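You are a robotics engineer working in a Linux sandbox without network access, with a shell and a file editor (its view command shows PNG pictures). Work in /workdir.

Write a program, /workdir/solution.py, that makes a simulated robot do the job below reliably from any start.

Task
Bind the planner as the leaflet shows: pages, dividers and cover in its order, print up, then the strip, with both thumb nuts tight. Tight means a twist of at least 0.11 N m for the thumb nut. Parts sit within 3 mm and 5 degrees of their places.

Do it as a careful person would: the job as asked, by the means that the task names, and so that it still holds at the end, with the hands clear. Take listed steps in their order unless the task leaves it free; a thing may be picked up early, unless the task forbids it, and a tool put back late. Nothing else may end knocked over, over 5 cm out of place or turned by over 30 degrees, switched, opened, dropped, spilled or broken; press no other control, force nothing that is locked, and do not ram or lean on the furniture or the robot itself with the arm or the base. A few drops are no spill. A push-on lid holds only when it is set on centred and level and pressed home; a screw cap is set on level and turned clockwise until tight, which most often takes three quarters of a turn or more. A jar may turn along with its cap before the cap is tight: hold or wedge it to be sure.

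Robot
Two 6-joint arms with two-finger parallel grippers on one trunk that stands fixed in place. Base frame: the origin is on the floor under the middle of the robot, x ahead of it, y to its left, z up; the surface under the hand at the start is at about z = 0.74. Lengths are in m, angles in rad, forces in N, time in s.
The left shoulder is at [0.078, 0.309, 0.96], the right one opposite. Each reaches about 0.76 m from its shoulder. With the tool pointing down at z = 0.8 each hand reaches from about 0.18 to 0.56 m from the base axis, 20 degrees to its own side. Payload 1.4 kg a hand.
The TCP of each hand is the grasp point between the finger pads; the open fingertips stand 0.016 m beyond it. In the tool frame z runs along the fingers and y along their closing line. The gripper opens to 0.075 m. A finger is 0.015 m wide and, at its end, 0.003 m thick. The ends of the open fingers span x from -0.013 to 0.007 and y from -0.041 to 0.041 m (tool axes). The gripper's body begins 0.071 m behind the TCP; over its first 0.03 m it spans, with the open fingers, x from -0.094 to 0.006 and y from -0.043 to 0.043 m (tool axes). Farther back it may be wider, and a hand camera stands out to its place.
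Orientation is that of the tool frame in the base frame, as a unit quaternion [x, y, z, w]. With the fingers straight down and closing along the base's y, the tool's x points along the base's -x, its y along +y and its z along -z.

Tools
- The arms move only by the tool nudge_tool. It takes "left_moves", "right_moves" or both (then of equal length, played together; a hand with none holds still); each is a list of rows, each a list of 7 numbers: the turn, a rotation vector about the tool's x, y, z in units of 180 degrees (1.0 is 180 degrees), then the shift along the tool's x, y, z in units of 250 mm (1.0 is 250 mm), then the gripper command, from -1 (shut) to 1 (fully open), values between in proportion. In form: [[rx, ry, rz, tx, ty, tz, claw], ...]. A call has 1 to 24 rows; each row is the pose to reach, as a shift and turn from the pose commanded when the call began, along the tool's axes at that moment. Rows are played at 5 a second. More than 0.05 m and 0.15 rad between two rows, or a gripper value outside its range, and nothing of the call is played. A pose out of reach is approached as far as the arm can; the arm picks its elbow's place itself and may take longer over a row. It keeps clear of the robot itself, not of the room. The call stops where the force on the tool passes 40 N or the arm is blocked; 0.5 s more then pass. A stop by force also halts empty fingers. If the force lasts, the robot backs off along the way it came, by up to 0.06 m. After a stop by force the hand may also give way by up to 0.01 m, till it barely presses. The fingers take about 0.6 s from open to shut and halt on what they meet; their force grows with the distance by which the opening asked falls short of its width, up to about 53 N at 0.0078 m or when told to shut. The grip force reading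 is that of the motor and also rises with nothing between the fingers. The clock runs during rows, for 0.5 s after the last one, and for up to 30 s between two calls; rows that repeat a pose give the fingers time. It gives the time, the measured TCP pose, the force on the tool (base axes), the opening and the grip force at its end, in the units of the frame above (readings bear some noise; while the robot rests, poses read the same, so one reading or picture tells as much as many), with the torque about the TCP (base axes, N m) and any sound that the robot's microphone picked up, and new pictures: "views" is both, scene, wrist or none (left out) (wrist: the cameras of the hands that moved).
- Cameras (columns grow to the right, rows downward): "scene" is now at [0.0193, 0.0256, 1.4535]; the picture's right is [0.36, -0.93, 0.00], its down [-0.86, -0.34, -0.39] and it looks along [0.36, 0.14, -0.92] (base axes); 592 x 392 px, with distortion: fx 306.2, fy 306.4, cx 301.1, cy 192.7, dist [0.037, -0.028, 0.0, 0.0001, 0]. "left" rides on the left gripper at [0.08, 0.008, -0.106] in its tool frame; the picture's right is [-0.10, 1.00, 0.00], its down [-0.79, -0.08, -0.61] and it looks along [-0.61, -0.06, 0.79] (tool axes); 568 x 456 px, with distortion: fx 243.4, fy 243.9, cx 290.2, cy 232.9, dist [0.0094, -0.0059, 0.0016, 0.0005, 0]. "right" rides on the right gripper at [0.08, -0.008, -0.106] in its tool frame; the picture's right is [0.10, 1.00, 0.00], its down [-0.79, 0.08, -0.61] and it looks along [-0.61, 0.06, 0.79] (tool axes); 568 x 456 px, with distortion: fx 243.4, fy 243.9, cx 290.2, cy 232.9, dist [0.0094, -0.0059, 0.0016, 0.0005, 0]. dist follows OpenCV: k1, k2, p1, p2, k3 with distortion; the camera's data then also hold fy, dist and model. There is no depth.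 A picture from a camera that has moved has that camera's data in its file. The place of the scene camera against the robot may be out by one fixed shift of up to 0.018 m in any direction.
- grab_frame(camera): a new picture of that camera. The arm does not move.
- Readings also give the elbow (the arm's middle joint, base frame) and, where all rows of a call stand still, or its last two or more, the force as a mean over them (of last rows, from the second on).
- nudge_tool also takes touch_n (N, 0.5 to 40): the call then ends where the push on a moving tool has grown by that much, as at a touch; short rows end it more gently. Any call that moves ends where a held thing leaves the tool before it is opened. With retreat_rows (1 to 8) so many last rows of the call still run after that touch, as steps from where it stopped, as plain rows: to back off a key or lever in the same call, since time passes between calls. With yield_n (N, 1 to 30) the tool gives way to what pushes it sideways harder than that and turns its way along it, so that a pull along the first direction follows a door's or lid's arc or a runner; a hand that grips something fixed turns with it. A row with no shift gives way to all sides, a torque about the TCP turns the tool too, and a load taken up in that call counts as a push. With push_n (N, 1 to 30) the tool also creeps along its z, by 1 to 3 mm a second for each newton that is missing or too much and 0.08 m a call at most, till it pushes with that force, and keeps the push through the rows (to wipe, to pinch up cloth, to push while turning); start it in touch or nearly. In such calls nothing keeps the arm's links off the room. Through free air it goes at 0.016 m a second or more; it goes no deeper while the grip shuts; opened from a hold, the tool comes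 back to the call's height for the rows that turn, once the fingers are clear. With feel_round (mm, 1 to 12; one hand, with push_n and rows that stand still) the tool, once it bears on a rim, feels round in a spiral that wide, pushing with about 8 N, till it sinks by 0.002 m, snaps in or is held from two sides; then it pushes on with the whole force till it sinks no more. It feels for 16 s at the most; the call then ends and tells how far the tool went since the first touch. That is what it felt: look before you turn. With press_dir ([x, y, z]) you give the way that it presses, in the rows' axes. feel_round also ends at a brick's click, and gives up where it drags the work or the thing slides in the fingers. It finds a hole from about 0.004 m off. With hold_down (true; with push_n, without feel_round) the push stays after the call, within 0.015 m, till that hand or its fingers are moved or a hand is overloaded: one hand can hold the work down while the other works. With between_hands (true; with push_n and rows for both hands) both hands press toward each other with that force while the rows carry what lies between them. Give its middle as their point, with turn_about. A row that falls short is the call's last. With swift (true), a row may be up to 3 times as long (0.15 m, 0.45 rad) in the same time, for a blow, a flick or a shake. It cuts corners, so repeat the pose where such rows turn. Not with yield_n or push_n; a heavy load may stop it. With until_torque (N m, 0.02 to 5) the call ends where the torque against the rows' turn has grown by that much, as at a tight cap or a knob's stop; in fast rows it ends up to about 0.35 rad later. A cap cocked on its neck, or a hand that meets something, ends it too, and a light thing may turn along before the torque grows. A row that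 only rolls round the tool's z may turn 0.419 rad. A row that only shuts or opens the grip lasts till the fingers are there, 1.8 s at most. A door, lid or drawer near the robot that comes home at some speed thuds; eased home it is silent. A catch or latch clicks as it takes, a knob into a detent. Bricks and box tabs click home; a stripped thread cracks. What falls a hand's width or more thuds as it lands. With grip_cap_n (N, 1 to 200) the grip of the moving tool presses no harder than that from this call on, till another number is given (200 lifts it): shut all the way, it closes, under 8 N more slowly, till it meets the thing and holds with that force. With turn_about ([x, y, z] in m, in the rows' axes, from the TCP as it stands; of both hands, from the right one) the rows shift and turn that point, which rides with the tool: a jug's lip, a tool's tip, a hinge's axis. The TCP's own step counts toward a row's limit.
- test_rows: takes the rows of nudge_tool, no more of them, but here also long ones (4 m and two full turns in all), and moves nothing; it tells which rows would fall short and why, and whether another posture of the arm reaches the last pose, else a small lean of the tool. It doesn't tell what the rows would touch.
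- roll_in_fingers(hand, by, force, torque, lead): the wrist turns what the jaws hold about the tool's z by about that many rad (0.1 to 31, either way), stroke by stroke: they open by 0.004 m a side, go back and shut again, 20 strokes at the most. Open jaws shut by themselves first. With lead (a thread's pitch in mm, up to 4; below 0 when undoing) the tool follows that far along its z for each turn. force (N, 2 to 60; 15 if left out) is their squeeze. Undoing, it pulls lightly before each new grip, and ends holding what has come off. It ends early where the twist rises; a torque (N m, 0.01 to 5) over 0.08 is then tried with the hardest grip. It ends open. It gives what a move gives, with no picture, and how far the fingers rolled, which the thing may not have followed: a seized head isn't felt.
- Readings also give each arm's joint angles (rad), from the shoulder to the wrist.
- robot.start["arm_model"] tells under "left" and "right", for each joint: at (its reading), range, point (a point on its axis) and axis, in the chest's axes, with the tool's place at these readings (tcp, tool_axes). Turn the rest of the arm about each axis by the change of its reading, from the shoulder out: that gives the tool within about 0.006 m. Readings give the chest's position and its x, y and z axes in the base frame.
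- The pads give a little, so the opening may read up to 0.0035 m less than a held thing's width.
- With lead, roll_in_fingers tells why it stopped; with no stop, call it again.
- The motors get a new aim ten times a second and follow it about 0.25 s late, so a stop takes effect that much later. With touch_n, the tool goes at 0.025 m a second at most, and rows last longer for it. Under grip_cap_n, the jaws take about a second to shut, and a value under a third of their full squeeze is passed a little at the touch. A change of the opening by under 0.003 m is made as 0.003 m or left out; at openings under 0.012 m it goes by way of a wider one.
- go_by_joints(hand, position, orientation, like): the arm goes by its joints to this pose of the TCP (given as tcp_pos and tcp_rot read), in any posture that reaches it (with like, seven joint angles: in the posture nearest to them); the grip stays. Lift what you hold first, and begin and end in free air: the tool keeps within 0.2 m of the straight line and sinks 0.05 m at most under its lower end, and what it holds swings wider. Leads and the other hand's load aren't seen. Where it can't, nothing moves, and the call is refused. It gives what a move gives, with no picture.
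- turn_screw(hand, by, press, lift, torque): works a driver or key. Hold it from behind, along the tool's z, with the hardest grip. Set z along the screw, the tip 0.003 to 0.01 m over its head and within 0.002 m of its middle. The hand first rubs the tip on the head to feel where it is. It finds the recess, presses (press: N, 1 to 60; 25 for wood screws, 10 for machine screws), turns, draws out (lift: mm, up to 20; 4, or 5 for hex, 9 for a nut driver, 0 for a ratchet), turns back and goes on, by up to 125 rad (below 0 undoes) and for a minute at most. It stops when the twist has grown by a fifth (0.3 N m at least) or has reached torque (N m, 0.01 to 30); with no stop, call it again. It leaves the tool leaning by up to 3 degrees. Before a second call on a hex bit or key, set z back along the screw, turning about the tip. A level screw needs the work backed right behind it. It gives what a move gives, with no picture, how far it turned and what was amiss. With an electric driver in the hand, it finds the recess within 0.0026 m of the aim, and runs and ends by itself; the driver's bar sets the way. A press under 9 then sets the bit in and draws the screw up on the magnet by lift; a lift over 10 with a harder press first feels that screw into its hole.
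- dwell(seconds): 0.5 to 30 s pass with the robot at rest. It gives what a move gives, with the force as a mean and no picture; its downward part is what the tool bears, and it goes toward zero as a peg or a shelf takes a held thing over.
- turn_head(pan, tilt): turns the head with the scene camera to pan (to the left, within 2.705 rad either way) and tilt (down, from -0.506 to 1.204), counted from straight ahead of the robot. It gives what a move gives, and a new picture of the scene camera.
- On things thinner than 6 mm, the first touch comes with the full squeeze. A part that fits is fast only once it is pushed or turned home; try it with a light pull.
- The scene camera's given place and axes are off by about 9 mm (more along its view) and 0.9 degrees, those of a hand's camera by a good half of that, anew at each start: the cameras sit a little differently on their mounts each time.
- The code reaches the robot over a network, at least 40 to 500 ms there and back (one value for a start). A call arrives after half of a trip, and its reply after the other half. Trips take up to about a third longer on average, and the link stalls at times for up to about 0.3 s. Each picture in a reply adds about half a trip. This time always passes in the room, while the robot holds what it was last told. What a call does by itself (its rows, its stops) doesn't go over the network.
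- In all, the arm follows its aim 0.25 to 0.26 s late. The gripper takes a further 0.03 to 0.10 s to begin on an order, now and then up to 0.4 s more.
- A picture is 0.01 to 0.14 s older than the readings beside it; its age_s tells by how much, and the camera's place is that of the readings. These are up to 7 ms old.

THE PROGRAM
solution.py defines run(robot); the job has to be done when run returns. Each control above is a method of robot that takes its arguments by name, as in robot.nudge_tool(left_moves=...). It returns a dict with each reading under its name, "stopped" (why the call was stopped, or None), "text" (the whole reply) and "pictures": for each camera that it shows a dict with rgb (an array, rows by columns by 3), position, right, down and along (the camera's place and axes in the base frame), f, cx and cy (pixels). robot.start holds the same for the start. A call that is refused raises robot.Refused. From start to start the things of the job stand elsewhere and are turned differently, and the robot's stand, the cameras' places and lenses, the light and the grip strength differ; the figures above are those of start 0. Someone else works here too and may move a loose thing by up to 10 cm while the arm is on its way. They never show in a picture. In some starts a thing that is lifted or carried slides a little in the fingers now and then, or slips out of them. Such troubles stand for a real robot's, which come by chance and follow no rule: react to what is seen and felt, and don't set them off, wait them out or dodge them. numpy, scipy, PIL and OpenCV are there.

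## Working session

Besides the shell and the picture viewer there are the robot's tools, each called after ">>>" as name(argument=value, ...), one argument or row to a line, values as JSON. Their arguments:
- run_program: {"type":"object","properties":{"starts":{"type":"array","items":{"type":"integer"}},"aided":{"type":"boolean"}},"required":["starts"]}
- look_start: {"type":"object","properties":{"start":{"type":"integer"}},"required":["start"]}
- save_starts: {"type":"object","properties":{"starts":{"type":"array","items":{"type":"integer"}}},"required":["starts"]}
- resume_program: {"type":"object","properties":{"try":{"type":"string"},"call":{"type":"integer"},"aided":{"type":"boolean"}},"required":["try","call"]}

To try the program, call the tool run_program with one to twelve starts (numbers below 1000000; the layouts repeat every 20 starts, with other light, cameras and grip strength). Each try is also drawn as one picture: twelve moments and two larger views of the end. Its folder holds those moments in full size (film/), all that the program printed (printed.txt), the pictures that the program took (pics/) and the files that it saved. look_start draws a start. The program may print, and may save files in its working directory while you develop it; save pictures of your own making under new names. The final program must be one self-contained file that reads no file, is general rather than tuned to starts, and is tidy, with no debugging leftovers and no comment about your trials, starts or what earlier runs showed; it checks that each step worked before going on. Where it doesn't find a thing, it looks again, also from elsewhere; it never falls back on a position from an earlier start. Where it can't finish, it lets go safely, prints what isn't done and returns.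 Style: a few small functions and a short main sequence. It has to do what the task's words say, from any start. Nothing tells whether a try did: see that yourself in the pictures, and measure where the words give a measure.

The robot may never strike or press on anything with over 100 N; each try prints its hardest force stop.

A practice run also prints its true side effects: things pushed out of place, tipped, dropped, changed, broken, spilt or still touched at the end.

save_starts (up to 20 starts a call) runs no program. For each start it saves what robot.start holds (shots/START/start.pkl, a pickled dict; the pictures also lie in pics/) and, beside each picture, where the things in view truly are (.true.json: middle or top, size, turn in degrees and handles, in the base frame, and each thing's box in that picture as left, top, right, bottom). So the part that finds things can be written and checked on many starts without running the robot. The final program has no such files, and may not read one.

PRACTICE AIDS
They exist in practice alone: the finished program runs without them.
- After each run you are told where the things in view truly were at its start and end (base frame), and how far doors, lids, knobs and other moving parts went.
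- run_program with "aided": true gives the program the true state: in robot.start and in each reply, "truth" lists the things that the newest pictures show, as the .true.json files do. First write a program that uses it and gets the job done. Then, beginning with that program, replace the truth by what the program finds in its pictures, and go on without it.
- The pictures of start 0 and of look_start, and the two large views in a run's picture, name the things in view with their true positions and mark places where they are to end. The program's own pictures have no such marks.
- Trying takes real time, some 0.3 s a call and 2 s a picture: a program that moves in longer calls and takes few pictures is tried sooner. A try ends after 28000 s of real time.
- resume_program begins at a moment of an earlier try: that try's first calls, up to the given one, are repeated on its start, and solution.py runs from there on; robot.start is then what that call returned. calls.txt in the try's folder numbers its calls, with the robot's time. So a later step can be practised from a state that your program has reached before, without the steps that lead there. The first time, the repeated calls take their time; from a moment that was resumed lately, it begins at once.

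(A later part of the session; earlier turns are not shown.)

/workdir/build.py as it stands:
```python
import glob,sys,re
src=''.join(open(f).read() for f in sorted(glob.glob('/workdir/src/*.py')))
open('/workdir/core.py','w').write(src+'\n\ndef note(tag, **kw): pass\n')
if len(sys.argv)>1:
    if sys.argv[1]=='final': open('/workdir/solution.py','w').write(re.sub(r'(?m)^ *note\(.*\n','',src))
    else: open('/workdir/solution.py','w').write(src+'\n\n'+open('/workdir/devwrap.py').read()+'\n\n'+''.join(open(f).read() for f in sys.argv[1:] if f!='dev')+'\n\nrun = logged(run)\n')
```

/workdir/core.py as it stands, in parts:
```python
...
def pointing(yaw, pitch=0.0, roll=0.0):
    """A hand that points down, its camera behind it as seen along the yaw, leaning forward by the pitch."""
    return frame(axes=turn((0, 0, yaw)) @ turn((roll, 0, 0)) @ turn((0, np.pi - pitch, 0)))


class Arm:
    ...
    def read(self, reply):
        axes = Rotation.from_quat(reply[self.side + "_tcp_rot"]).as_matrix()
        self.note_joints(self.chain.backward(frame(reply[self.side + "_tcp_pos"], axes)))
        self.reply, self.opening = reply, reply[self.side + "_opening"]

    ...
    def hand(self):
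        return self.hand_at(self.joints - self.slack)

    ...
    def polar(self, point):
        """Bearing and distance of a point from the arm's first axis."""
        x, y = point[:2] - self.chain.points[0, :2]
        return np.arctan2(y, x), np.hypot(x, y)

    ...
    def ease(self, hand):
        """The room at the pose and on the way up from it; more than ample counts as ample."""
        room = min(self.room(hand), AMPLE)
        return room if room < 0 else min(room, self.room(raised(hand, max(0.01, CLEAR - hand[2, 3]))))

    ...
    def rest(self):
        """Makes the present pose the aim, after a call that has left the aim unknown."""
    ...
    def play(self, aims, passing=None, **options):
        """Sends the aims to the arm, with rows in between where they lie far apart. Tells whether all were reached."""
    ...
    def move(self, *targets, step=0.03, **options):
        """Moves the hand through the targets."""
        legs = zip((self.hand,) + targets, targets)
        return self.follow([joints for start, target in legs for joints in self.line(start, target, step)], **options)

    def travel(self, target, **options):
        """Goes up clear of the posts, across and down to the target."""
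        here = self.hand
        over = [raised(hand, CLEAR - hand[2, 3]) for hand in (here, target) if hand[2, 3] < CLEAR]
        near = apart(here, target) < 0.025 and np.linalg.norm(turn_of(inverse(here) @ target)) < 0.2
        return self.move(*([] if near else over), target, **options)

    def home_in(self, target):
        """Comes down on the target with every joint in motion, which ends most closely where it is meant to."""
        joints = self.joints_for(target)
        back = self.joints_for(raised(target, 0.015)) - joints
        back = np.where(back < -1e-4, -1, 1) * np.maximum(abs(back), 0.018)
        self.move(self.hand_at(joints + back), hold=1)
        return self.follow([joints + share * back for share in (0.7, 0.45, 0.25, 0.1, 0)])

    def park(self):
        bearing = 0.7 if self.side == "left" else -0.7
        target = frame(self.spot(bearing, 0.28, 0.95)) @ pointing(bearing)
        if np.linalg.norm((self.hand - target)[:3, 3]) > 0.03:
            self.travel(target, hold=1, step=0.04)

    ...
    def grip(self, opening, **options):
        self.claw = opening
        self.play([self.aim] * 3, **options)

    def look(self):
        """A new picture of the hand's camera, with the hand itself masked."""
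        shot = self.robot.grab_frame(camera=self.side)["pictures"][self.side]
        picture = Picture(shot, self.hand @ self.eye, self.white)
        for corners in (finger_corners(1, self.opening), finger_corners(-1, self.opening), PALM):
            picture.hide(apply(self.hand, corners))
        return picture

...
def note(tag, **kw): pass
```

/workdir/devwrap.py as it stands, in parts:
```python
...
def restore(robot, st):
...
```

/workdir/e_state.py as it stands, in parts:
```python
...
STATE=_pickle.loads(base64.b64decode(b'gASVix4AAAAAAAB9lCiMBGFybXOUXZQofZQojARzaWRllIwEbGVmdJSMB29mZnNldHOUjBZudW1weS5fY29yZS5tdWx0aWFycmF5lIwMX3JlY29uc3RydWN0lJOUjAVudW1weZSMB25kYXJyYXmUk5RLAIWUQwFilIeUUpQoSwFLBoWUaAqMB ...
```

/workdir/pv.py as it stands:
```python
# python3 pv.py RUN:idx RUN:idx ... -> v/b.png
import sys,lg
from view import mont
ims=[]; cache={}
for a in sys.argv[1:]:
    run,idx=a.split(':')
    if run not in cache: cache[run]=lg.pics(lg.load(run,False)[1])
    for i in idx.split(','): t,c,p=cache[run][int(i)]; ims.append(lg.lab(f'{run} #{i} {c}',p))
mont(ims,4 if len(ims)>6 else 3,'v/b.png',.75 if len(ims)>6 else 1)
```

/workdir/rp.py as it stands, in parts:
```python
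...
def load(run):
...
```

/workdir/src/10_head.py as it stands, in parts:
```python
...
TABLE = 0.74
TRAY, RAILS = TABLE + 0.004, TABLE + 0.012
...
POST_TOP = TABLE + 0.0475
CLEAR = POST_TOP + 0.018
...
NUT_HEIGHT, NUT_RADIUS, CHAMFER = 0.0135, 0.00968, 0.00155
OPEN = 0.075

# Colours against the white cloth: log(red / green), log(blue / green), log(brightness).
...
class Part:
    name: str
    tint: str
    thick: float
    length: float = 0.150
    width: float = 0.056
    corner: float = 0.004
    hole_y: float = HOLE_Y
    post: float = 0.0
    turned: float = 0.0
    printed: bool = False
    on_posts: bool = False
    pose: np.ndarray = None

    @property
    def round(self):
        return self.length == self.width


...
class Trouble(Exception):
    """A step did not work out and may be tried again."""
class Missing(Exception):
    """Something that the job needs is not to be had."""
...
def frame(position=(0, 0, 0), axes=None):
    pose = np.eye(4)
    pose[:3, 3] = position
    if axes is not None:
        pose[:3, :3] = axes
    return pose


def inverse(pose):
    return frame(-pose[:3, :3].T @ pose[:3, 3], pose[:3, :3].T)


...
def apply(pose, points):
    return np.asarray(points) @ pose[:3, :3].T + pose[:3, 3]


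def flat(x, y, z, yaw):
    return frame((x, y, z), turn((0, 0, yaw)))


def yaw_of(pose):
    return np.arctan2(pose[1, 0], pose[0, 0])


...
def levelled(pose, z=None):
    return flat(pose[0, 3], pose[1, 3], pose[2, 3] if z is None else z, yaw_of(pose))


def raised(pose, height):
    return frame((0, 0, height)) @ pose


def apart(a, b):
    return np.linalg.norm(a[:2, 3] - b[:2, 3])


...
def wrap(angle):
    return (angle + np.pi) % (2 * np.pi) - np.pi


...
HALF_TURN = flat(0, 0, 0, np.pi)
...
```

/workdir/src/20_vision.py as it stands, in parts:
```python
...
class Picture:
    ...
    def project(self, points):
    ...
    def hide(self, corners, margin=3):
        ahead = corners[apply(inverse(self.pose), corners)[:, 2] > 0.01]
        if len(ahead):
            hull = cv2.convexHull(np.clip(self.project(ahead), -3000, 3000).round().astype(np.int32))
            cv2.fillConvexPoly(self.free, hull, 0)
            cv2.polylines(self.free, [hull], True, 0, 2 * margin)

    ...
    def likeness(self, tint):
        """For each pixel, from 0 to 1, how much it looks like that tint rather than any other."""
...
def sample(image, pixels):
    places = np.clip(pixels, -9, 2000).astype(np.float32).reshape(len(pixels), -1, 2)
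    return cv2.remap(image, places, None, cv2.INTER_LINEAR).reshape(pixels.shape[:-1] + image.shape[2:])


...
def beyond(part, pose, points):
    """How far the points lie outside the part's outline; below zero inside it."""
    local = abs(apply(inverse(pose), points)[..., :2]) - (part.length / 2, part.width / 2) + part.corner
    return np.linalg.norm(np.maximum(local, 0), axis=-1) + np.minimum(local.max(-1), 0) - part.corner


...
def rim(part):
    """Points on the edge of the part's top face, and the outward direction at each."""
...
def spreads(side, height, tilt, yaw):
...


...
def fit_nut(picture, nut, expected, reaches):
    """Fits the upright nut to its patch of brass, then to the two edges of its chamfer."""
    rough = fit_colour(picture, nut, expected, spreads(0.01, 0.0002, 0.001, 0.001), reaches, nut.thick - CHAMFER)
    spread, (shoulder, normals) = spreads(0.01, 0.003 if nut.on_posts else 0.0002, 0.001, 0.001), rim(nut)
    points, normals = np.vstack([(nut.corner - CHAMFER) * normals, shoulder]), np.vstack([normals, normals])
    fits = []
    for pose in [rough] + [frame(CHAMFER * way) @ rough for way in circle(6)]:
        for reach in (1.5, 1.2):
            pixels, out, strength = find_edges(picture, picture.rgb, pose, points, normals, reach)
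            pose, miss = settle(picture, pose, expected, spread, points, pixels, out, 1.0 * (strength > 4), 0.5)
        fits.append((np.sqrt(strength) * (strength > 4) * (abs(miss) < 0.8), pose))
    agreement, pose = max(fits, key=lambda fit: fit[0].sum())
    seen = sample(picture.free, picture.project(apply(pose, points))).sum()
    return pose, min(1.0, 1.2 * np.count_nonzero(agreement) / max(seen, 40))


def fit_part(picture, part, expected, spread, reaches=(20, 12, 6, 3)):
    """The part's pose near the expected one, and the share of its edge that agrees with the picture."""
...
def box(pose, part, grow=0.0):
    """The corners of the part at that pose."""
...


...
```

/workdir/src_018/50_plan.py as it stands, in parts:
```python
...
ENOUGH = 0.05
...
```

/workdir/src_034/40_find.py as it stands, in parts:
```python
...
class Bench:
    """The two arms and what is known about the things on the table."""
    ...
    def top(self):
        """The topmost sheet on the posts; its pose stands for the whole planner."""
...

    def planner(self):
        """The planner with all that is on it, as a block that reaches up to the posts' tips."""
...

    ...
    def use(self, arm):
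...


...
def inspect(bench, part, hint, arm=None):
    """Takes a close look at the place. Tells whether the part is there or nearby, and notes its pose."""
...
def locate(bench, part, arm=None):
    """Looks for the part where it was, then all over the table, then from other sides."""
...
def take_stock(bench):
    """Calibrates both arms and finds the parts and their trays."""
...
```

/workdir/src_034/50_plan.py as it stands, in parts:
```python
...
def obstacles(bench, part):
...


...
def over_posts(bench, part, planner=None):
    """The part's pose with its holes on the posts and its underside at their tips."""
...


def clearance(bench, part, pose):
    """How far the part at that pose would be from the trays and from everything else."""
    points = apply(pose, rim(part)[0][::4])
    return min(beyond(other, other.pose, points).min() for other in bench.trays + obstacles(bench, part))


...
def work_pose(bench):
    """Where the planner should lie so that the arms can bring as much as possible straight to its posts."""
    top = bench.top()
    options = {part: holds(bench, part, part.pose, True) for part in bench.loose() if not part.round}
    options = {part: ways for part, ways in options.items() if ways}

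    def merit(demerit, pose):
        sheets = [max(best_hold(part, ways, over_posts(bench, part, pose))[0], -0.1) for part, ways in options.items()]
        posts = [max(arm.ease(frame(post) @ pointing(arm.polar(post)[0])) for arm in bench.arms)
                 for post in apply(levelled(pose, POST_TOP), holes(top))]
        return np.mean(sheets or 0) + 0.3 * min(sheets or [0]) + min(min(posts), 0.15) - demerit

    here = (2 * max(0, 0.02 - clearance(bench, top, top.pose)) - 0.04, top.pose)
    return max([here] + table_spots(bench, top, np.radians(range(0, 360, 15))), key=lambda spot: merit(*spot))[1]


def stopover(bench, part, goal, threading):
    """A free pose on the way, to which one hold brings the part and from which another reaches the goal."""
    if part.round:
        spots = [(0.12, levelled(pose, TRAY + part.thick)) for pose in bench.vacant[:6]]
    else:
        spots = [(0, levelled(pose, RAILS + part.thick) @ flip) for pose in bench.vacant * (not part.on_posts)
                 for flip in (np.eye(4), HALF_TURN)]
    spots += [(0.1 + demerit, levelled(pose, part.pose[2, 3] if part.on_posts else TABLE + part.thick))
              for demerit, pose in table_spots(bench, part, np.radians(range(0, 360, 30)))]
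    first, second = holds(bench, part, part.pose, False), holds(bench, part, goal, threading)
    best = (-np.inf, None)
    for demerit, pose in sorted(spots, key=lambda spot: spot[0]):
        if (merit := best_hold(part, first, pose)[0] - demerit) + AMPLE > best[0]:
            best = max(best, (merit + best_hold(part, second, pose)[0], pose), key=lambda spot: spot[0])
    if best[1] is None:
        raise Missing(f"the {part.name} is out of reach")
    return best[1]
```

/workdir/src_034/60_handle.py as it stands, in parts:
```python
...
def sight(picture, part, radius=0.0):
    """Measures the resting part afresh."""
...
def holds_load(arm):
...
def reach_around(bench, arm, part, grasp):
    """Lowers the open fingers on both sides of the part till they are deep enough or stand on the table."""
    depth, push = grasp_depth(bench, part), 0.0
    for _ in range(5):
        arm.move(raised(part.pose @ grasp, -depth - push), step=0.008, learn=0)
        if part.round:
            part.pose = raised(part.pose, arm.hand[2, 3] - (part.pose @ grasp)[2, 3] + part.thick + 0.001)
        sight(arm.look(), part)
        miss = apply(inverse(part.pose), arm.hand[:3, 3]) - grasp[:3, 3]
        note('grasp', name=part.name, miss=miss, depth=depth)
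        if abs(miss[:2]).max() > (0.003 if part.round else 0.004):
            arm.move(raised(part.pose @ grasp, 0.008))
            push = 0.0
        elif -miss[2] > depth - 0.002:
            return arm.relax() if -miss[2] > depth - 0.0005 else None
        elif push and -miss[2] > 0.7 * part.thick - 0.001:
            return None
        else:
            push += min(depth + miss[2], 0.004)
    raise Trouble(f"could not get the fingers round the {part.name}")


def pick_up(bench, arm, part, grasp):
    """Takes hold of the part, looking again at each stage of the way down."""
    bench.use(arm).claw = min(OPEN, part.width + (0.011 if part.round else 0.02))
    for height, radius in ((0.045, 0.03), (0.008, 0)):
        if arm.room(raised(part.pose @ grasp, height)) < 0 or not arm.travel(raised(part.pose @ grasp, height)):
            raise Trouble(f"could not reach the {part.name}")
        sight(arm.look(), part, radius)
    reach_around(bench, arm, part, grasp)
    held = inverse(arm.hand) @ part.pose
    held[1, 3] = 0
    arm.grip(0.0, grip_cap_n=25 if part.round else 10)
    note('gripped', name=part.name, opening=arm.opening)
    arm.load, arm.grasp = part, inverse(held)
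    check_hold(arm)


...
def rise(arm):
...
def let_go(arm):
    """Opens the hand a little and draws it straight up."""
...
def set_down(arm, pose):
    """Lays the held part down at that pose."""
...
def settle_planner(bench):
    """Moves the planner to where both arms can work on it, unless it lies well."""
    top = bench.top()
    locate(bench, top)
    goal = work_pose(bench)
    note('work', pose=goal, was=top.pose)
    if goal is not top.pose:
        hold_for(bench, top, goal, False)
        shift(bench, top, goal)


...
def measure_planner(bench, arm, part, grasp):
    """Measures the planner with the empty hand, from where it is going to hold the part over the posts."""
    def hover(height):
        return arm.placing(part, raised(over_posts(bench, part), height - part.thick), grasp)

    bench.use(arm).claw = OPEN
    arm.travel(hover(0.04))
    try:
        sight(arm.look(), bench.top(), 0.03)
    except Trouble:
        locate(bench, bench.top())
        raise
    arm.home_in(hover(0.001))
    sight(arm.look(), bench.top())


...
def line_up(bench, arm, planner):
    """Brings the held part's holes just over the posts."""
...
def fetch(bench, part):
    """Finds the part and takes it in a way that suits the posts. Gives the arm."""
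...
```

```bash
cd /workdir; python3 - <<'E'
p='src/20_vision.py'; s=open(p).read()
s=s.replace('''    seen = sample(picture.free, picture.project(apply(pose, points))).sum()
    return pose, min(1.0, 1.2 * np.count_nonzero(agreement) / max(seen, 40))
''','''    seen = sample(picture.free, picture.project(apply(pose, points))).sum()
    brass = sample(picture.likeness(nut.tint), picture.project(apply(pose, points * (0.5, 0.5, 0)))).mean()
    return pose, min(1.0, 1.5 * brass, 1.2 * np.count_nonzero(agreement) / max(seen, 40))
''')
open(p,'w').write(s)
p='src/60_handle.py'; s=open(p).read()
s=s.replace("(part.pose @ grasp)[2, 3] + part.thick + 0.001)","(part.pose @ grasp)[2, 3] + part.thick + 0.002)")
s=s.replace("grip_cap_n=25 if part.round else 10","grip_cap_n=FULL_GRIP if part.round else 10")
open(p,'w').write(s)
p='src/10_head.py'; s=open(p).read()
s=s.replace("OPEN = 0.075\n","OPEN, FULL_GRIP = 0.075, 55\n")
open(p,'w').write(s)
p='src/50_plan.py'; s=open(p).read()
s=s.replace('''def clearance(bench, part, pose):
    """How far the part at that pose would be from the trays and from everything else."""
    points = apply(pose, rim(part)[0][::4])
    return min(beyond(other, other.pose, points).min() for other in bench.trays + obstacles(bench, part))
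''','''def clearance(bench, part, pose, trays=True):
    """How far the part at that pose would be from everything else."""
    points = apply(pose, rim(part)[0][::4])
    return min(beyond(other, other.pose, points).min() for other in bench.trays * trays + obstacles(bench, part))
''')
s=s.replace('''                 for flip in (np.eye(4), HALF_TURN)]
    spots += [''','''                 for flip in (np.eye(4), HALF_TURN)]
    spots = [(demerit, pose) for demerit, pose in spots if clearance(bench, part, pose, trays=False) > 0.012]
    spots += [''')
open(p,'w').write(s)
E
cat > src/70_nuts.py <<'E'


# ---------------------------------------------------------------- nuts

SINK, PITCH, GRIP_DEPTH = 0.0027, 0.0008, 0.011
FREE_RUN = 2 * np.pi * (POST_TOP - SINK - TABLE - 0.040) / PITCH
RUN_DOWN, NIP_UP = dict(push_n=14, until_torque=0.1), dict(push_n=26, until_torque=0.24)


def place_on_post(bench, nut):
    """Notes where the nut sits on its post after the turns that it has had."""
    nut.pose = raised(over_posts(bench, nut), -SINK - PITCH * min(nut.turned, FREE_RUN) / (2 * np.pi))


def stroke_for(bench, arm, spot, firm):
    """The hand's poses along the longest clockwise stroke in reach; in a firm one the fingertips stay over the strip."""
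    def fits(hand):
        return arm.ease(hand) > ENOUGH and (not firm or abs(np.sin(yaw_of(hand) - yaw_of(bench.top().pose))) > 0.5)

    hands = [frame(spot) @ pointing(arm.polar(spot)[0] + roll) for roll in np.arange(1.7, -1.71, -0.1)]
    return max((list(run) for fit, run in itertools.groupby(hands, fits) if fit), key=len, default=[])


def twist(arm, nut, angle, effort):
    """Turns the held nut on, pressing the planner to the table so that it stays. Tells whether the nut resisted."""
    arm.play([arm.aim] * 5, push_n=effort["push_n"])
    start = arm.hand
    if arm.move(start @ flat(0, 0, 0, angle), hold=0, **effort):
        note('twisted', torque=arm.reply[arm.side + '_torque'][2], force=arm.reply[arm.side + '_finger_force'])
        arm.rest()
    nut.turned += (yaw_of(start) - yaw_of(arm.hand) + 1) % (2 * np.pi) - 1
    note('twist', angle=angle, turned=nut.turned, sunk=1e3 * (start - arm.hand)[2, 3], stopped=arm.stopped[:60])
    return "torque" in arm.stopped


def comes_off(bench, arm):
    """Pulls lightly at the held nut. Tells whether the planner stays behind."""
    def see():
        picture = arm.look()
        picture.hide(box(arm.carried, arm.load), 2)
        pose, share = fit_part(picture, strip, strip.pose, spreads(0.004, 0.006, 0.05, 0.05))
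        return picture, apply(pose, (arm.load.post, 0, 0)), levelled(pose, strip.pose[2, 3]), share

    strip, start = bench.top(), arm.hand
    before, post, _, _ = see()
    arm.move(raised(start, 0.016), step=0.005, learn=0)
    after, post_now, pose, share = see()
    stayed, hung = (np.linalg.norm(after.project(post_now) - picture.project(post)) for picture in (after, before))
    note('pull', share=share, stayed=stayed, hung=hung)
    if share > 0.5 and stayed < hung:
        strip.pose = pose
        return True
    arm.move(start, step=0.005, learn=0)
    return False


def set_on(bench, arm):
    """Starts the held nut on its post's thread, makes sure that it has caught, and lets go."""
    nut = arm.load
    for _ in range(3):
        line_up(bench, arm, bench.top().pose)
        arm.move(raised(arm.hand, -0.006), step=0.004, learn=0)
        free = [wrap(yaw_of(arm.hand) - yaw_of(hand)) for hand in stroke_for(bench, arm, arm.hand[:3, 3], False)]
        nut.turned = 0.0
        twist(arm, nut, min(1.0, max(free + [0])), RUN_DOWN)
        if not comes_off(bench, arm):
            nut.on_posts = True
            place_on_post(bench, nut)
            return let_go(arm)
    raise Trouble("could not start the thumb nut on its post")


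def sight_nut(bench, arm, nut):
    """Measures the nut on its post, and with it the planner."""
    picture, strip = arm.look(), bench.top()
    sight(picture, nut, 0.025)
    strip.pose = flat(*nut.pose[:2, 3], strip.pose[2, 3], yaw_of(strip.pose)) @ frame((-nut.post, 0, 0))
    picture.hide(box(nut.pose, nut))
    pose, share = fit_part(picture, strip, strip.pose, spreads(0.01, 0.001, 0.002, 0.2))
    note('strip', share=share, pose=pose)
    if share < 0.55:
        raise Trouble("could not make out the strip under the thumb nut")
    strip.pose = levelled(pose)


def stroke(bench, arm, nut, firm):
    """Takes the nut afresh, gives it one stroke and lets go. Tells whether it resisted."""
    def plan():
        hands = stroke_for(bench, arm, raised(nut.pose, -GRIP_DEPTH)[:3, 3], firm)
        if len(hands) < 6:
            raise Trouble("had no room to turn the thumb nut")
        return hands[0], 0.1 * (len(hands) - 1)

    bench.use(arm).claw = 0.045
    arm.travel(raised(plan()[0], 0.02))
    sight_nut(bench, arm, nut)
    start, angle = plan()
    for _ in range(4):
        arm.home_in(frame(raised(nut.pose, -GRIP_DEPTH)[:3, 3], start[:3, :3]))
        sight(arm.look(), nut)
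        miss = apply(inverse(arm.hand), nut.pose[:3, 3]) + (0, 0, GRIP_DEPTH)
        note('around', miss=miss)
        if abs(miss).max() < 0.0022:
            break
    arm.grip(0.0, grip_cap_n=FULL_GRIP)
    if abs(arm.opening - nut.width) > 0.003:
        raise Trouble("missed the thumb nut")
    resisted = twist(arm, nut, angle, NIP_UP if firm else RUN_DOWN)
    let_go(arm)
    return resisted


def find_on_post(bench, nut):
    """Finds the planner again, and sees whether the nut still sits on its post."""
    locate(bench, bench.top())
    place_on_post(bench, nut)
    expected = nut.pose
    nut.on_posts = inspect(bench, nut, expected) and apart(nut.pose, expected) < 0.012


def fasten(bench, nut):
    """Puts the nut on unless it is, and screws it down till it has twice stopped the hand's firm twist."""
    if nut.on_posts:
        find_on_post(bench, nut)
    if not nut.on_posts:
        set_on(bench, fetch(bench, nut))
    note('state', bench=bench)
    arm = max(bench.arms, key=lambda a: sum(len(stroke_for(bench, a, nut.pose[:3, 3], firm)) for firm in (False, True)))
    while nut.turned < FREE_RUN - 3 and not stroke(bench, arm, nut, False):
        pass
    note('state', bench=bench)
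    stops = 0
    while stops < 2:
        if nut.turned > FREE_RUN + 16:
            raise Missing("a thumb nut does not get tight")
        stops = (stops + 1) * stroke(bench, arm, nut, True)
    nut.tight = True
E
python3 - <<'E'
p='/workdir/src/10_head.py'; s=open(p).read()
s=s.replace("    on_posts: bool = False\n","    on_posts: bool = False\n    tight: bool = False\n"); open(p,'w').write(s)
E
grep -n "def level" -A6 src/40_find.py; grep -n "on_posts" src/40_find.py src/20_vision.py
```

```text
37:    def level(self, part):
38-        """The height at which the part's top face is looked for."""
39-        if part in self.bound:
40-            return TABLE + sum(under.thick for under in self.bound[:self.bound.index(part) + 1])
41-        return part.thick + (TABLE + 0.002 if part.round else RAILS)
42-
43-    def use(self, arm):
src/40_find.py:21:        self.bound = [Part("back cover", "purple", 0.0025, on_posts=True)]
src/40_find.py:25:        return [part for part in self.sheets + self.nuts if not part.on_posts]
src/40_find.py:63:        if part.on_posts and part.name != "back cover":
src/40_find.py:106:        if part.width < 0.03 and not part.on_posts:
src/20_vision.py:198:    if not part.on_posts:
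src/20_vision.py:215:    spread, (shoulder, normals) = spreads(0.01, 0.003 if nut.on_posts else 0.0002, 0.001, 0.001), rim(nut)
src/20_vision.py:257:    if part.on_posts:
```

```bash
cd /workdir; python3 - <<'E'
p='src/40_find.py'; s=open(p).read()
s=s.replace('''        return part.thick + (TABLE + 0.002 if part.round else RAILS)
''','''        return part.pose[2, 3] if part.on_posts else part.thick + (TABLE + 0.002 if part.round else RAILS)
''')
open(p,'w').write(s)
p='src/70_nuts.py'; s=open(p).read()
s=s.replace("apart(nut.pose, expected) < 0.012","apart(nut.pose, expected) < 0.02")
open(p,'w').write(s)
p='src/50_plan.py'; s=open(p).read()
s=s.replace("    here = (2 * max(0, 0.02 - clearance(bench, top, top.pose)) - 0.04, top.pose)\n",
"    here = (2 * max(0, 0.02 - clearance(bench, top, top.pose)) - (0.04 if top is bench.bound[0] else 0.25), top.pose)\n")
open(p,'w').write(s)
p='src/60_handle.py'; s=open(p).read()
s=s.replace('''    if goal is not top.pose:
        hold_for''','''    if goal is not top.pose and top.name != "strip":
        hold_for''')
s=s.replace('''    except Trouble:
        locate(bench, bench.top())
        raise''','''    except Trouble:
        settle_planner(bench)
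        raise''')
open(p,'w').write(s)
E
cat > src/80_main.py <<'E'


# ---------------------------------------------------------------- the job

def recover(bench):
    """After a mishap: lays back what is still held and lifts the open hands."""
    for arm in bench.arms:
        if holds_load(arm):
            rise(arm)
            try:
                set_down(arm, arm.load.pose)
            except Trouble as trouble:
                print(trouble)
        if arm.load is not None:
            arm.load.pose = levelled(arm.carried, arm.load.pose[2, 3])
        if arm.load is not None or arm.hand[2, 3] < CLEAR:
            let_go(arm)
        arm.claw = OPEN


def insist(bench, step, *parts):
    """Does the step, and starts it afresh if something goes wrong."""
    for _ in range(6):
        try:
            return step(bench, *parts)
        except Trouble as trouble:
            print(f"Trying again: {trouble}.")
            note('trouble', name=str(trouble))
            recover(bench)
    raise Missing("a step failed again and again")


def run(robot):
    bench = Bench(robot)
    try:
        take_stock(bench)
        insist(bench, settle_planner)
        for part in bench.sheets:
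            note('state', bench=bench)
            insist(bench, bind, part)
        for nut in bench.nuts + bench.nuts[:1]:
            note('state', bench=bench)
            insist(bench, fasten, nut)
        print("The planner is bound and both thumb nuts are tight.")
    except Missing as missing:
        recover(bench)
        undone = [part.name for part in bench.sheets if not part.on_posts] + [n.name for n in bench.nuts if not n.tight]
        print(f"Gave up because {missing}. Not done: {', '.join(undone) or 'the last check'}.")
    note('state', bench=bench)
    for arm in bench.arms:
        arm.park()
E
cat > e12.py <<'E'
def run(robot):
    bench = restore(robot, STATE)
    for nut in [n for n in bench.nuts if not n.on_posts] + bench.nuts[:1]:
        note('state', bench=bench)
        insist(bench, fasten, nut)
    note('state', bench=bench)
    for arm in bench.arms: arm.park()
E
python3 st.py 032_start17 243 > /dev/null; python3 build.py e_state.py e12.py
```

```text
(no output)
```

>>> resume_program(
  try="032_start17",
  call=643,
  aided=true,
)

```text
start 17: the program ran to its end; ended at 2471 s after 394 calls; force stops 0; side effects: none; picture: runs/035_start17/film.png
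truly, at the start (base frame, m): planner back cover middle [0.383, 0.189, 0.764], turned 137.0 degrees; green page block middle [0.304, 0.507, 0.756], turned 9.0 degrees; green divider middle [0.295, -0.156, 0.753], turned -4.0 degrees; yellow page block middle [0.317, 0.42, 0.756], turned 9.0 degrees; yellow divider middle [0.307, 0.02, 0.753], turned -4.0 degrees; pink page block middle [0.29, 0.594, 0.756], turned 9.0 degrees; pink divider middle [0.301, -0.068, 0.753], turned -4.0 degrees; planner front cover middle [0.452, 0.53, 0.753], turned -81.0 degrees; binding strip middle [0.445, -0.128, 0.754], turned -94.0 degrees; thumb nut middle [0.432, -0.015, 0.751], turned -94.0 degrees; thumb nut middle [0.472, 0.002, 0.751], turned -174.0 degrees; brown divider tray middle [0.353, -0.072, 0.746], turned -94.0 degrees; grey page tray middle [0.358, 0.515, 0.746], turned -81.0 degrees
truly, at the end (base frame, m): planner back cover middle [0.245, 0.16, 0.764], turned -118.0 degrees; green page block middle [0.245, 0.16, 0.747], turned -117.0 degrees; green divider middle [0.242, 0.155, 0.752], turned -118.0 degrees; yellow page block middle [0.244, 0.16, 0.757], turned -117.0 degrees; yellow divider middle [0.242, 0.155, 0.762], turned -118.0 degrees; pink page block middle [0.244, 0.16, 0.767], turned -118.0 degrees; pink divider middle [0.242, 0.156, 0.772], turned -118.0 degrees; planner front cover middle [0.245, 0.161, 0.774], turned -118.0 degrees; binding strip middle [0.26, 0.152, 0.777], turned 62.0 degrees; thumb nut middle [0.285, 0.198, 0.786], turned -58.0 degrees; thumb nut middle [0.236, 0.106, 0.789], turned 140.0 degrees; brown divider tray middle [0.357, -0.076, 0.746], turned -94.0 degrees; grey page tray middle [0.358, 0.515, 0.746], turned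 -81.0 degrees; planner leaflet middle [0.643, 0.226, 0.873], turned -91.0 degrees
truly, parts that move: lilac notebook cover turns from 0 (shut) to 185 (open) degrees: -0 at the start, -0 to -0 on the way, -0 at the end; pink notebook cover turns from 0 (shut) to 185 (open) degrees: -0 at the start, -0 to -0 on the way, -0 at the end; four-sticker case lid turns from 0 (shut) to 175 (open) degrees: -0 at the start, -0 to -0 on the way, -0 at the end; flowered notebook cover turns from 0 (shut) to 185 (open) degrees: -0 at the start, -0 to -0 on the way, -0 at the end; three-sticker case lid turns from 0 (shut) to 175 (open) degrees: -0 at the start, -0 to -0 on the way, -0 at the end; white notebook cover turns from 0 (shut) to 185 (open) degrees: -0 at the start, -0 to -0 on the way, -0 at the end; four-sticker case catch turns from 0 (shut) to 80 (open) degrees: -0 at the start, -0 to -0 on the way, -0 at the end
Trying again: could not make out the thumb nut in the hand.
Trying again: had no room to turn the thumb nut.
Trying again: missed the thumb nut.
Trying again: missed the thumb nut.
Trying again: missed the thumb nut.
Trying again: missed the thumb nut.
run:1517 > insist:1411 Missing('a step failed again and again')
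calls 394 cpu 120
```

```bash
cd /workdir; python3 build.py; python3 tr.py 035_start17 0 400 load misses twist pull trouble inspect gripped | cut -c1-180
```

```text
6#2 inspect thumb nut left hint=(473 6 15.5 0d) found=(483 2 15.5 0d)
14#5 gripped thumb nut opening=0.0187
21#6 inspect thumb nut left hint=(308 22 17.5 -3d) found=(310 18 15.5 -0d)
36#11 gripped thumb nut opening=0.0187
39#12 load thumb nut share=0.431 slip=0.4 -1.4 -0.0 -0.0 0.0 -0.0
39#12 trouble could not make out the thumb nut in the hand
47#13 inspect thumb nut left hint=(301 21 17.9 -0d) found=(309 19 15.5 0d)
56#16 gripped thumb nut opening=0.0187
63#17 inspect thumb nut right hint=(299 -156 17.5 -3d) found=(298 -156 15.5 -0d)
76#22 gripped thumb nut opening=0.019
79#23 load thumb nut share=1 slip=-0.1 0.1 -0.0 -0.0 0.0 -0.0
79#23 misses misses=-0.8 -2.3 16.7
82#24 load thumb nut share=1 slip=-0.0 0.0 -0.0 -0.0 0.0 0.0
82#24 misses misses=1.6 0.8 -1.9
85#25 load thumb nut share=0.948 slip=-0.0 -0.0 0.0 0.0 0.0 0.0
85#25 misses misses=-1.7 -0.7 3.3
88#26 load thumb nut share=1 slip=-0.0 0.0 -0.0 -0.0 0.0 -0.0
88#26 misses misses=-0.5 0.0 2.3
92#26 twist angle=1 turned=0.767 sunk=-1.34 stopped=stopped in row 11 (right hand): the torque grew by the amoun || [0.288, 0.214] z780 rel 240 [0.239, 0.122] z785 rel 289 strip 62
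95#28 pull share=0.818 stayed=7.69 hung=1.72
112 nudge_tool !! None  t: 1827.3 left_tcp_pos: [0.2302, 0.1117, 0.8004] left_tcp_rot: [0.82, 0.571, -0.027, 0.009] left_wrist_force: [-2.3, -1.0, 16.1] left_torque: [0.02, 0.05, 0
113#31 twist angle=3.4 turned=3.58 sunk=0.458 stopped= || [0.285, 0.206] z780 rel 239 [0.235, 0.115] z784 rel 127 strip 62
125 nudge_tool !! None  t: 1857.0 left_tcp_pos: [0.23, 0.1102, 0.8041] left_tcp_rot: [0.811, 0.585, -0.01, 0.01] left_wrist_force: [-0.3, -0.6, 16.6] left_torque: [0.04, 0.14, 0.03
126#33 twist angle=3.4 turned=6.36 sunk=0.394 stopped= || [0.285, 0.204] z780 rel 240 [0.236, 0.112] z784 rel 328 strip 62
138 nudge_tool !! None  t: 1887.1 left_tcp_pos: [0.2307, 0.1087, 0.8024] left_tcp_rot: [0.815, 0.579, -0.01, 0.008] left_wrist_force: [-0.4, -0.5, 16.0] left_torque: [-0.03, 0.12, 
139#35 twist angle=3.4 turned=9.14 sunk=0.494 stopped= || [0.285, 0.202] z780 rel 240 [0.236, 0.11] z784 rel 172 strip 62
151 nudge_tool !! None  t: 1916.6 left_tcp_pos: [0.2311, 0.1061, 0.8024] left_tcp_rot: [0.815, 0.579, -0.019, 0.01] left_wrist_force: [-1.1, -1.4, 15.9] left_torque: [0.04, 0.15, 0
152#37 twist angle=2.9 turned=11.9 sunk=0.54 stopped= || [0.285, 0.2] z780 rel 240 [0.237, 0.108] z783 rel 14 strip 62
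167#40 twist angle=1.5 turned=13.4 sunk=0.383 stopped= || [0.285, 0.199] z780 rel 240 [0.236, 0.107] z783 rel 289 strip 62
179#42 twist angle=0.9 turned=14.3 sunk=-0.0849 stopped= || [0.285, 0.199] z780 rel 240 [0.236, 0.107] z783 rel 237 strip 62
191#44 twist angle=2.8 turned=17.1 sunk=0.859 stopped= || [0.285, 0.198] z780 rel 240 [0.236, 0.106] z783 rel 78 strip 62
193#44 trouble had no room to turn the thumb nut
195#45 inspect strip left hint=(263 152 40.7 -117d) found=(266 152 38.4 -116d)
197#46 inspect thumb nut left hint=(243 105 54.6 -116d) found=(241 106 56.4 -0d) (288 198 54.3 -0d)
202 nudge_tool !! None  t: 2040.7 left_tcp_pos: [0.2702, 0.4839, 0.9727] left_tcp_rot: [-0.332, 0.943, -0.007, 0.018] left_wrist_force: [0.9, 0.5, -0.3] left_torque: [0.04, 0.02, 0
204 nudge_tool !! None  t: 2042.7 left_tcp_pos: [0.2702, 0.484, 0.9728] left_tcp_rot: [-0.332, 0.943, -0.007, 0.019] left_wrist_force: [1.5, -0.4, -1.0] left_torque: [0.02, 0.01, 0
208 nudge_tool !! None  t: 2046.7 left_tcp_pos: [0.2701, 0.4841, 0.9731] left_tcp_rot: [-0.332, 0.943, -0.007, 0.019] left_wrist_force: [1.9, 0.6, -0.9] left_torque: [0.03, -0.01, 
212 nudge_tool !! None  t: 2050.5 left_tcp_pos: [0.2702, 0.4844, 0.9733] left_tcp_rot: [-0.332, 0.943, -0.007, 0.02] left_wrist_force: [1.1, 0.4, -0.4] left_torque: [0.03, 0.01, 0.
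215 nudge_tool !! None  t: 2053.0 left_tcp_pos: [0.2702, 0.4844, 0.9734] left_tcp_rot: [-0.332, 0.943, -0.007, 0.02] left_wrist_force: [0.4, -0.3, -0.4] left_torque: [0.0, 0.02, 0.
217 nudge_tool !! None  t: 2054.7 left_tcp_pos: [0.2702, 0.4845, 0.9735] left_tcp_rot: [-0.332, 0.943, -0.007, 0.02] left_wrist_force: [1.1, 1.2, -0.2] left_torque: [0.02, 0.0, 0.0
220#51 trouble missed the thumb nut
224#52 inspect strip left hint=(255 155 37.2 -118d) found=(265 151 38.4 -117d)
226#53 inspect thumb nut left hint=(242 105 55.0 -117d) found=(241 106 56.6 0d) (288 198 54.1 -0d)
231 nudge_tool !! None  t: 2094.6 left_tcp_pos: [0.2702, 0.4821, 0.9718] left_tcp_rot: [-0.331, 0.943, -0.009, 0.014] left_wrist_force: [1.5, 0.5, -2.4] left_torque: [0.03, 0.03, -
233 nudge_tool !! None  t: 2096.6 left_tcp_pos: [0.2702, 0.4823, 0.972] left_tcp_rot: [-0.332, 0.943, -0.009, 0.014] left_wrist_force: [1.0, 0.4, -1.1] left_torque: [0.02, 0.02, 0.
236 nudge_tool !! None  t: 2099.2 left_tcp_pos: [0.2703, 0.4825, 0.9723] left_tcp_rot: [-0.332, 0.943, -0.009, 0.015] left_wrist_force: [0.3, 0.0, -0.1] left_torque: [0.04, 0.0, -0
238 nudge_tool !! None  t: 2101.1 left_tcp_pos: [0.2705, 0.4825, 0.9726] left_tcp_rot: [-0.332, 0.943, -0.009, 0.015] left_wrist_force: [0.5, -0.1, -0.6] left_torque: [0.01, 0.0, 0
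241 nudge_tool !! None  t: 2103.7 left_tcp_pos: [0.2706, 0.4826, 0.9729] left_tcp_rot: [-0.332, 0.943, -0.008, 0.016] left_wrist_force: [-0.2, 0.0, -1.5] left_torque: [0.0, 0.01, 0
243 nudge_tool !! None  t: 2105.6 left_tcp_pos: [0.2706, 0.4828, 0.973] left_tcp_rot: [-0.332, 0.943, -0.008, 0.016] left_wrist_force: [0.6, 0.2, 0.1] left_torque: [0.02, -0.01, 0.
247 nudge_tool !! None  t: 2109.6 left_tcp_pos: [0.2705, 0.483, 0.9732] left_tcp_rot: [-0.332, 0.943, -0.008, 0.017] left_wrist_force: [0.7, 0.5, -1.5] left_torque: [0.06, 0.0, 0.0
250#58 trouble missed the thumb nut
254#59 inspect strip left hint=(256 155 38.4 -117d) found=
274#68 inspect strip left hint=(266 151 39.7 -117d) found=(265 152 37.8 -117d)
276#69 inspect thumb nut left hint=(242 105 54.1 -117d) found=(241 106 56.3 0d) (288 198 53.5 0d)
279 nudge_tool !! None  t: 2206.8 left_tcp_pos: [0.2706, 0.4806, 0.9695] left_tcp_rot: [-0.331, 0.943, -0.017, 0.014] left_wrist_force: [0.0, -0.4, -1.3] left_torque: [0.04, 0.02, 
283 nudge_tool !! None  t: 2211.7 left_tcp_pos: [0.2708, 0.4811, 0.9698] left_tcp_rot: [-0.331, 0.943, -0.017, 0.015] left_wrist_force: [1.1, -0.6, -1.3] left_torque: [0.03, 0.0, 0
287 nudge_tool !! None  t: 2215.4 left_tcp_pos: [0.2709, 0.4813, 0.9702] left_tcp_rot: [-0.331, 0.943, -0.016, 0.016] left_wrist_force: [-0.4, 0.2, -2.0] left_torque: [0.03, -0.01,
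291 nudge_tool !! None  t: 2219.0 left_tcp_pos: [0.2704, 0.4812, 0.9708] left_tcp_rot: [-0.332, 0.943, -0.017, 0.015] left_wrist_force: [-1.5, -0.5, -1.4] left_torque: [0.0, 0.0, 0
295 nudge_tool !! None  t: 2222.8 left_tcp_pos: [0.2705, 0.4815, 0.9712] left_tcp_rot: [-0.332, 0.943, -0.017, 0.016] left_wrist_force: [0.6, -0.9, -1.5] left_torque: [0.02, -0.02,
298#74 trouble missed the thumb nut
304#75 inspect strip left hint=(256 155 37.9 -117d) found=
324#84 inspect strip left hint=(267 152 39.0 -117d) found=
345#93 inspect strip left hint=(268 152 35.4 -117d) found=
347#94 inspect strip left hint=(593 126 38.2 -92d) found=
366#102 inspect strip left hint=(265 152 40.5 -117d) found=(265 151 38.6 -117d)
368#103 inspect thumb nut left hint=(242 105 54.8 -117d) found=(241 106 56.1 0d) (288 198 54.2 -0d)
371 nudge_tool !! None  t: 2449.9 left_tcp_pos: [0.2714, 0.4807, 0.9708] left_tcp_rot: [-0.331, 0.943, -0.018, 0.014] left_wrist_force: [1.1, 0.2, -2.7] left_torque: [0.04, 0.04, 0
374 nudge_tool !! None  t: 2453.0 left_tcp_pos: [0.2712, 0.4807, 0.9709] left_tcp_rot: [-0.331, 0.943, -0.018, 0.014] left_wrist_force: [0.8, -0.3, -1.2] left_torque: [0.02, -0.02,
376 nudge_tool !! None  t: 2454.9 left_tcp_pos: [0.2712, 0.4808, 0.971] left_tcp_rot: [-0.331, 0.943, -0.017, 0.015] left_wrist_force: [0.0, -0.2, -0.9] left_torque: [0.03, 0.03, 0
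379 nudge_tool !! None  t: 2457.5 left_tcp_pos: [0.2712, 0.4809, 0.9713] left_tcp_rot: [-0.331, 0.943, -0.017, 0.015] left_wrist_force: [0.9, 1.0, -1.6] left_torque: [0.04, 0.02, 0
381 nudge_tool !! None  t: 2459.2 left_tcp_pos: [0.2713, 0.481, 0.9714] left_tcp_rot: [-0.332, 0.943, -0.018, 0.016] left_wrist_force: [1.3, 0.5, -1.1] left_torque: [0.04, 0.01, 0.
384 nudge_tool !! None  t: 2461.7 left_tcp_pos: [0.2716, 0.4812, 0.9718] left_tcp_rot: [-0.332, 0.943, -0.018, 0.016] left_wrist_force: [0.9, -0.1, -1.2] left_torque: [0.06, 0.03, 
386 nudge_tool !! None  t: 2463.7 left_tcp_pos: [0.2716, 0.4813, 0.972] left_tcp_rot: [-0.332, 0.943, -0.018, 0.016] left_wrist_force: [0.6, 0.0, -1.6] left_torque: [0.03, -0.01, -
389 nudge_tool !! None  t: 2466.2 left_tcp_pos: [0.2717, 0.4814, 0.9722] left_tcp_rot: [-0.332, 0.943, -0.017, 0.016] left_wrist_force: [0.3, -0.3, -0.4] left_torque: [0.05, 0.0, 0
391 nudge_tool !! None  t: 2468.0 left_tcp_pos: [0.2716, 0.4816, 0.972] left_tcp_rot: [-0.332, 0.943, -0.017, 0.016] left_wrist_force: [0.6, -0.2, -0.4] left_torque: [0.04, -0.02, 
394#108 trouble missed the thumb nut
```

```bash
cd /workdir; python3 - <<'E'
import lg,re
st,log=lg.load('035_start17',False); n=0
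for e in log:
    if e['call']=='note': continue
    n+=1
    if n in (112,125,151,200,201,202,204,279):
        t=e['r'].get('text','')
        print(n,e['call'],list(e['kw'])[:3],' | '.join(l for l in t.split('\n') if not l.startswith(('left_','right_','chest','head','t:')))[:420], e['r'].get('left_tcp_pos'), e['r'].get('right_tcp_pos'), e['r'].get('right_elbow'))
E
rm -f v/b.png; python3 pv.py 035_start17:12,27,28,44,47,59
```

```text
112 nudge_tool ['left_moves', 'push_n', 'until_torque'] left hand out of reach, approached as far as the arm can: row 4 (row 4: the arm would meet the robot's body; short by 0.0 m and 0.052 rad) | left joints allow a turn about the tool's z of: [0.0, -3.316] [0.2302, 0.1117, 0.8004] [0.2688, -0.4822, 0.9698] [0.112, -0.345, 1.219]
125 nudge_tool ['left_moves', 'push_n', 'until_torque'] left hand out of reach, approached as far as the arm can: row 4 (row 4: the arm would meet the robot's body; short by 0.0 m and 0.087 rad) | left joints allow a turn about the tool's z of: [0.0, -3.316] [0.23, 0.1102, 0.8041] [0.2675, -0.4815, 0.9695] [0.111, -0.3438, 1.2199]
151 nudge_tool ['left_moves', 'push_n', 'until_torque'] left hand out of reach, approached as far as the arm can: row 3 (row 3: the arm would meet the robot's body; short by 0.0 m and 0.017 rad) | left joints allow a turn about the tool's z of: [0.0, -3.316] [0.2311, 0.1061, 0.8024] [0.2668, -0.4814, 0.9702] [0.11, -0.3429, 1.22]
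200 nudge_tool ['right_moves'] right joints allow a turn about the tool's z of: [0.0, -0.349] [0.2702, 0.4838, 0.9726] [0.2413, 0.1052, 0.8227] [0.124, -0.106, 1.1501]
201 grab_frame ['camera'] taken None None None
202 nudge_tool ['right_moves'] right hand out of reach, approached as far as the arm can: row 2 (row 2: the arm would meet the robot's body; short by 0.003 m and 0.0 rad) | right joints allow a turn about the tool's z of: [0.0, -0.349] [0.2702, 0.4839, 0.9727] [0.241, 0.1055, 0.8228] [0.124, -0.106, 1.1491]
204 nudge_tool ['right_moves'] right hand out of reach, approached as far as the arm can: row 2 (row 2: the arm would meet the robot's body; short by 0.014 m and 0.017 rad) | right joints allow a turn about the tool's z of: [0.0, -0.349] [0.2702, 0.484, 0.9728] [0.2408, 0.1055, 0.8228] [0.1242, -0.106, 1.1501]
279 nudge_tool ['right_moves'] right hand out of reach, approached as far as the arm can: row 14 (row 14: the arm would meet the robot's body; short by 0.01 m and 0.017 rad) | right joints allow a turn about the tool's z of: [0.0, -0.349] [0.2706, 0.4806, 0.9695] [0.2388, 0.1081, 0.824] [0.1231, -0.1049, 1.1489]
```

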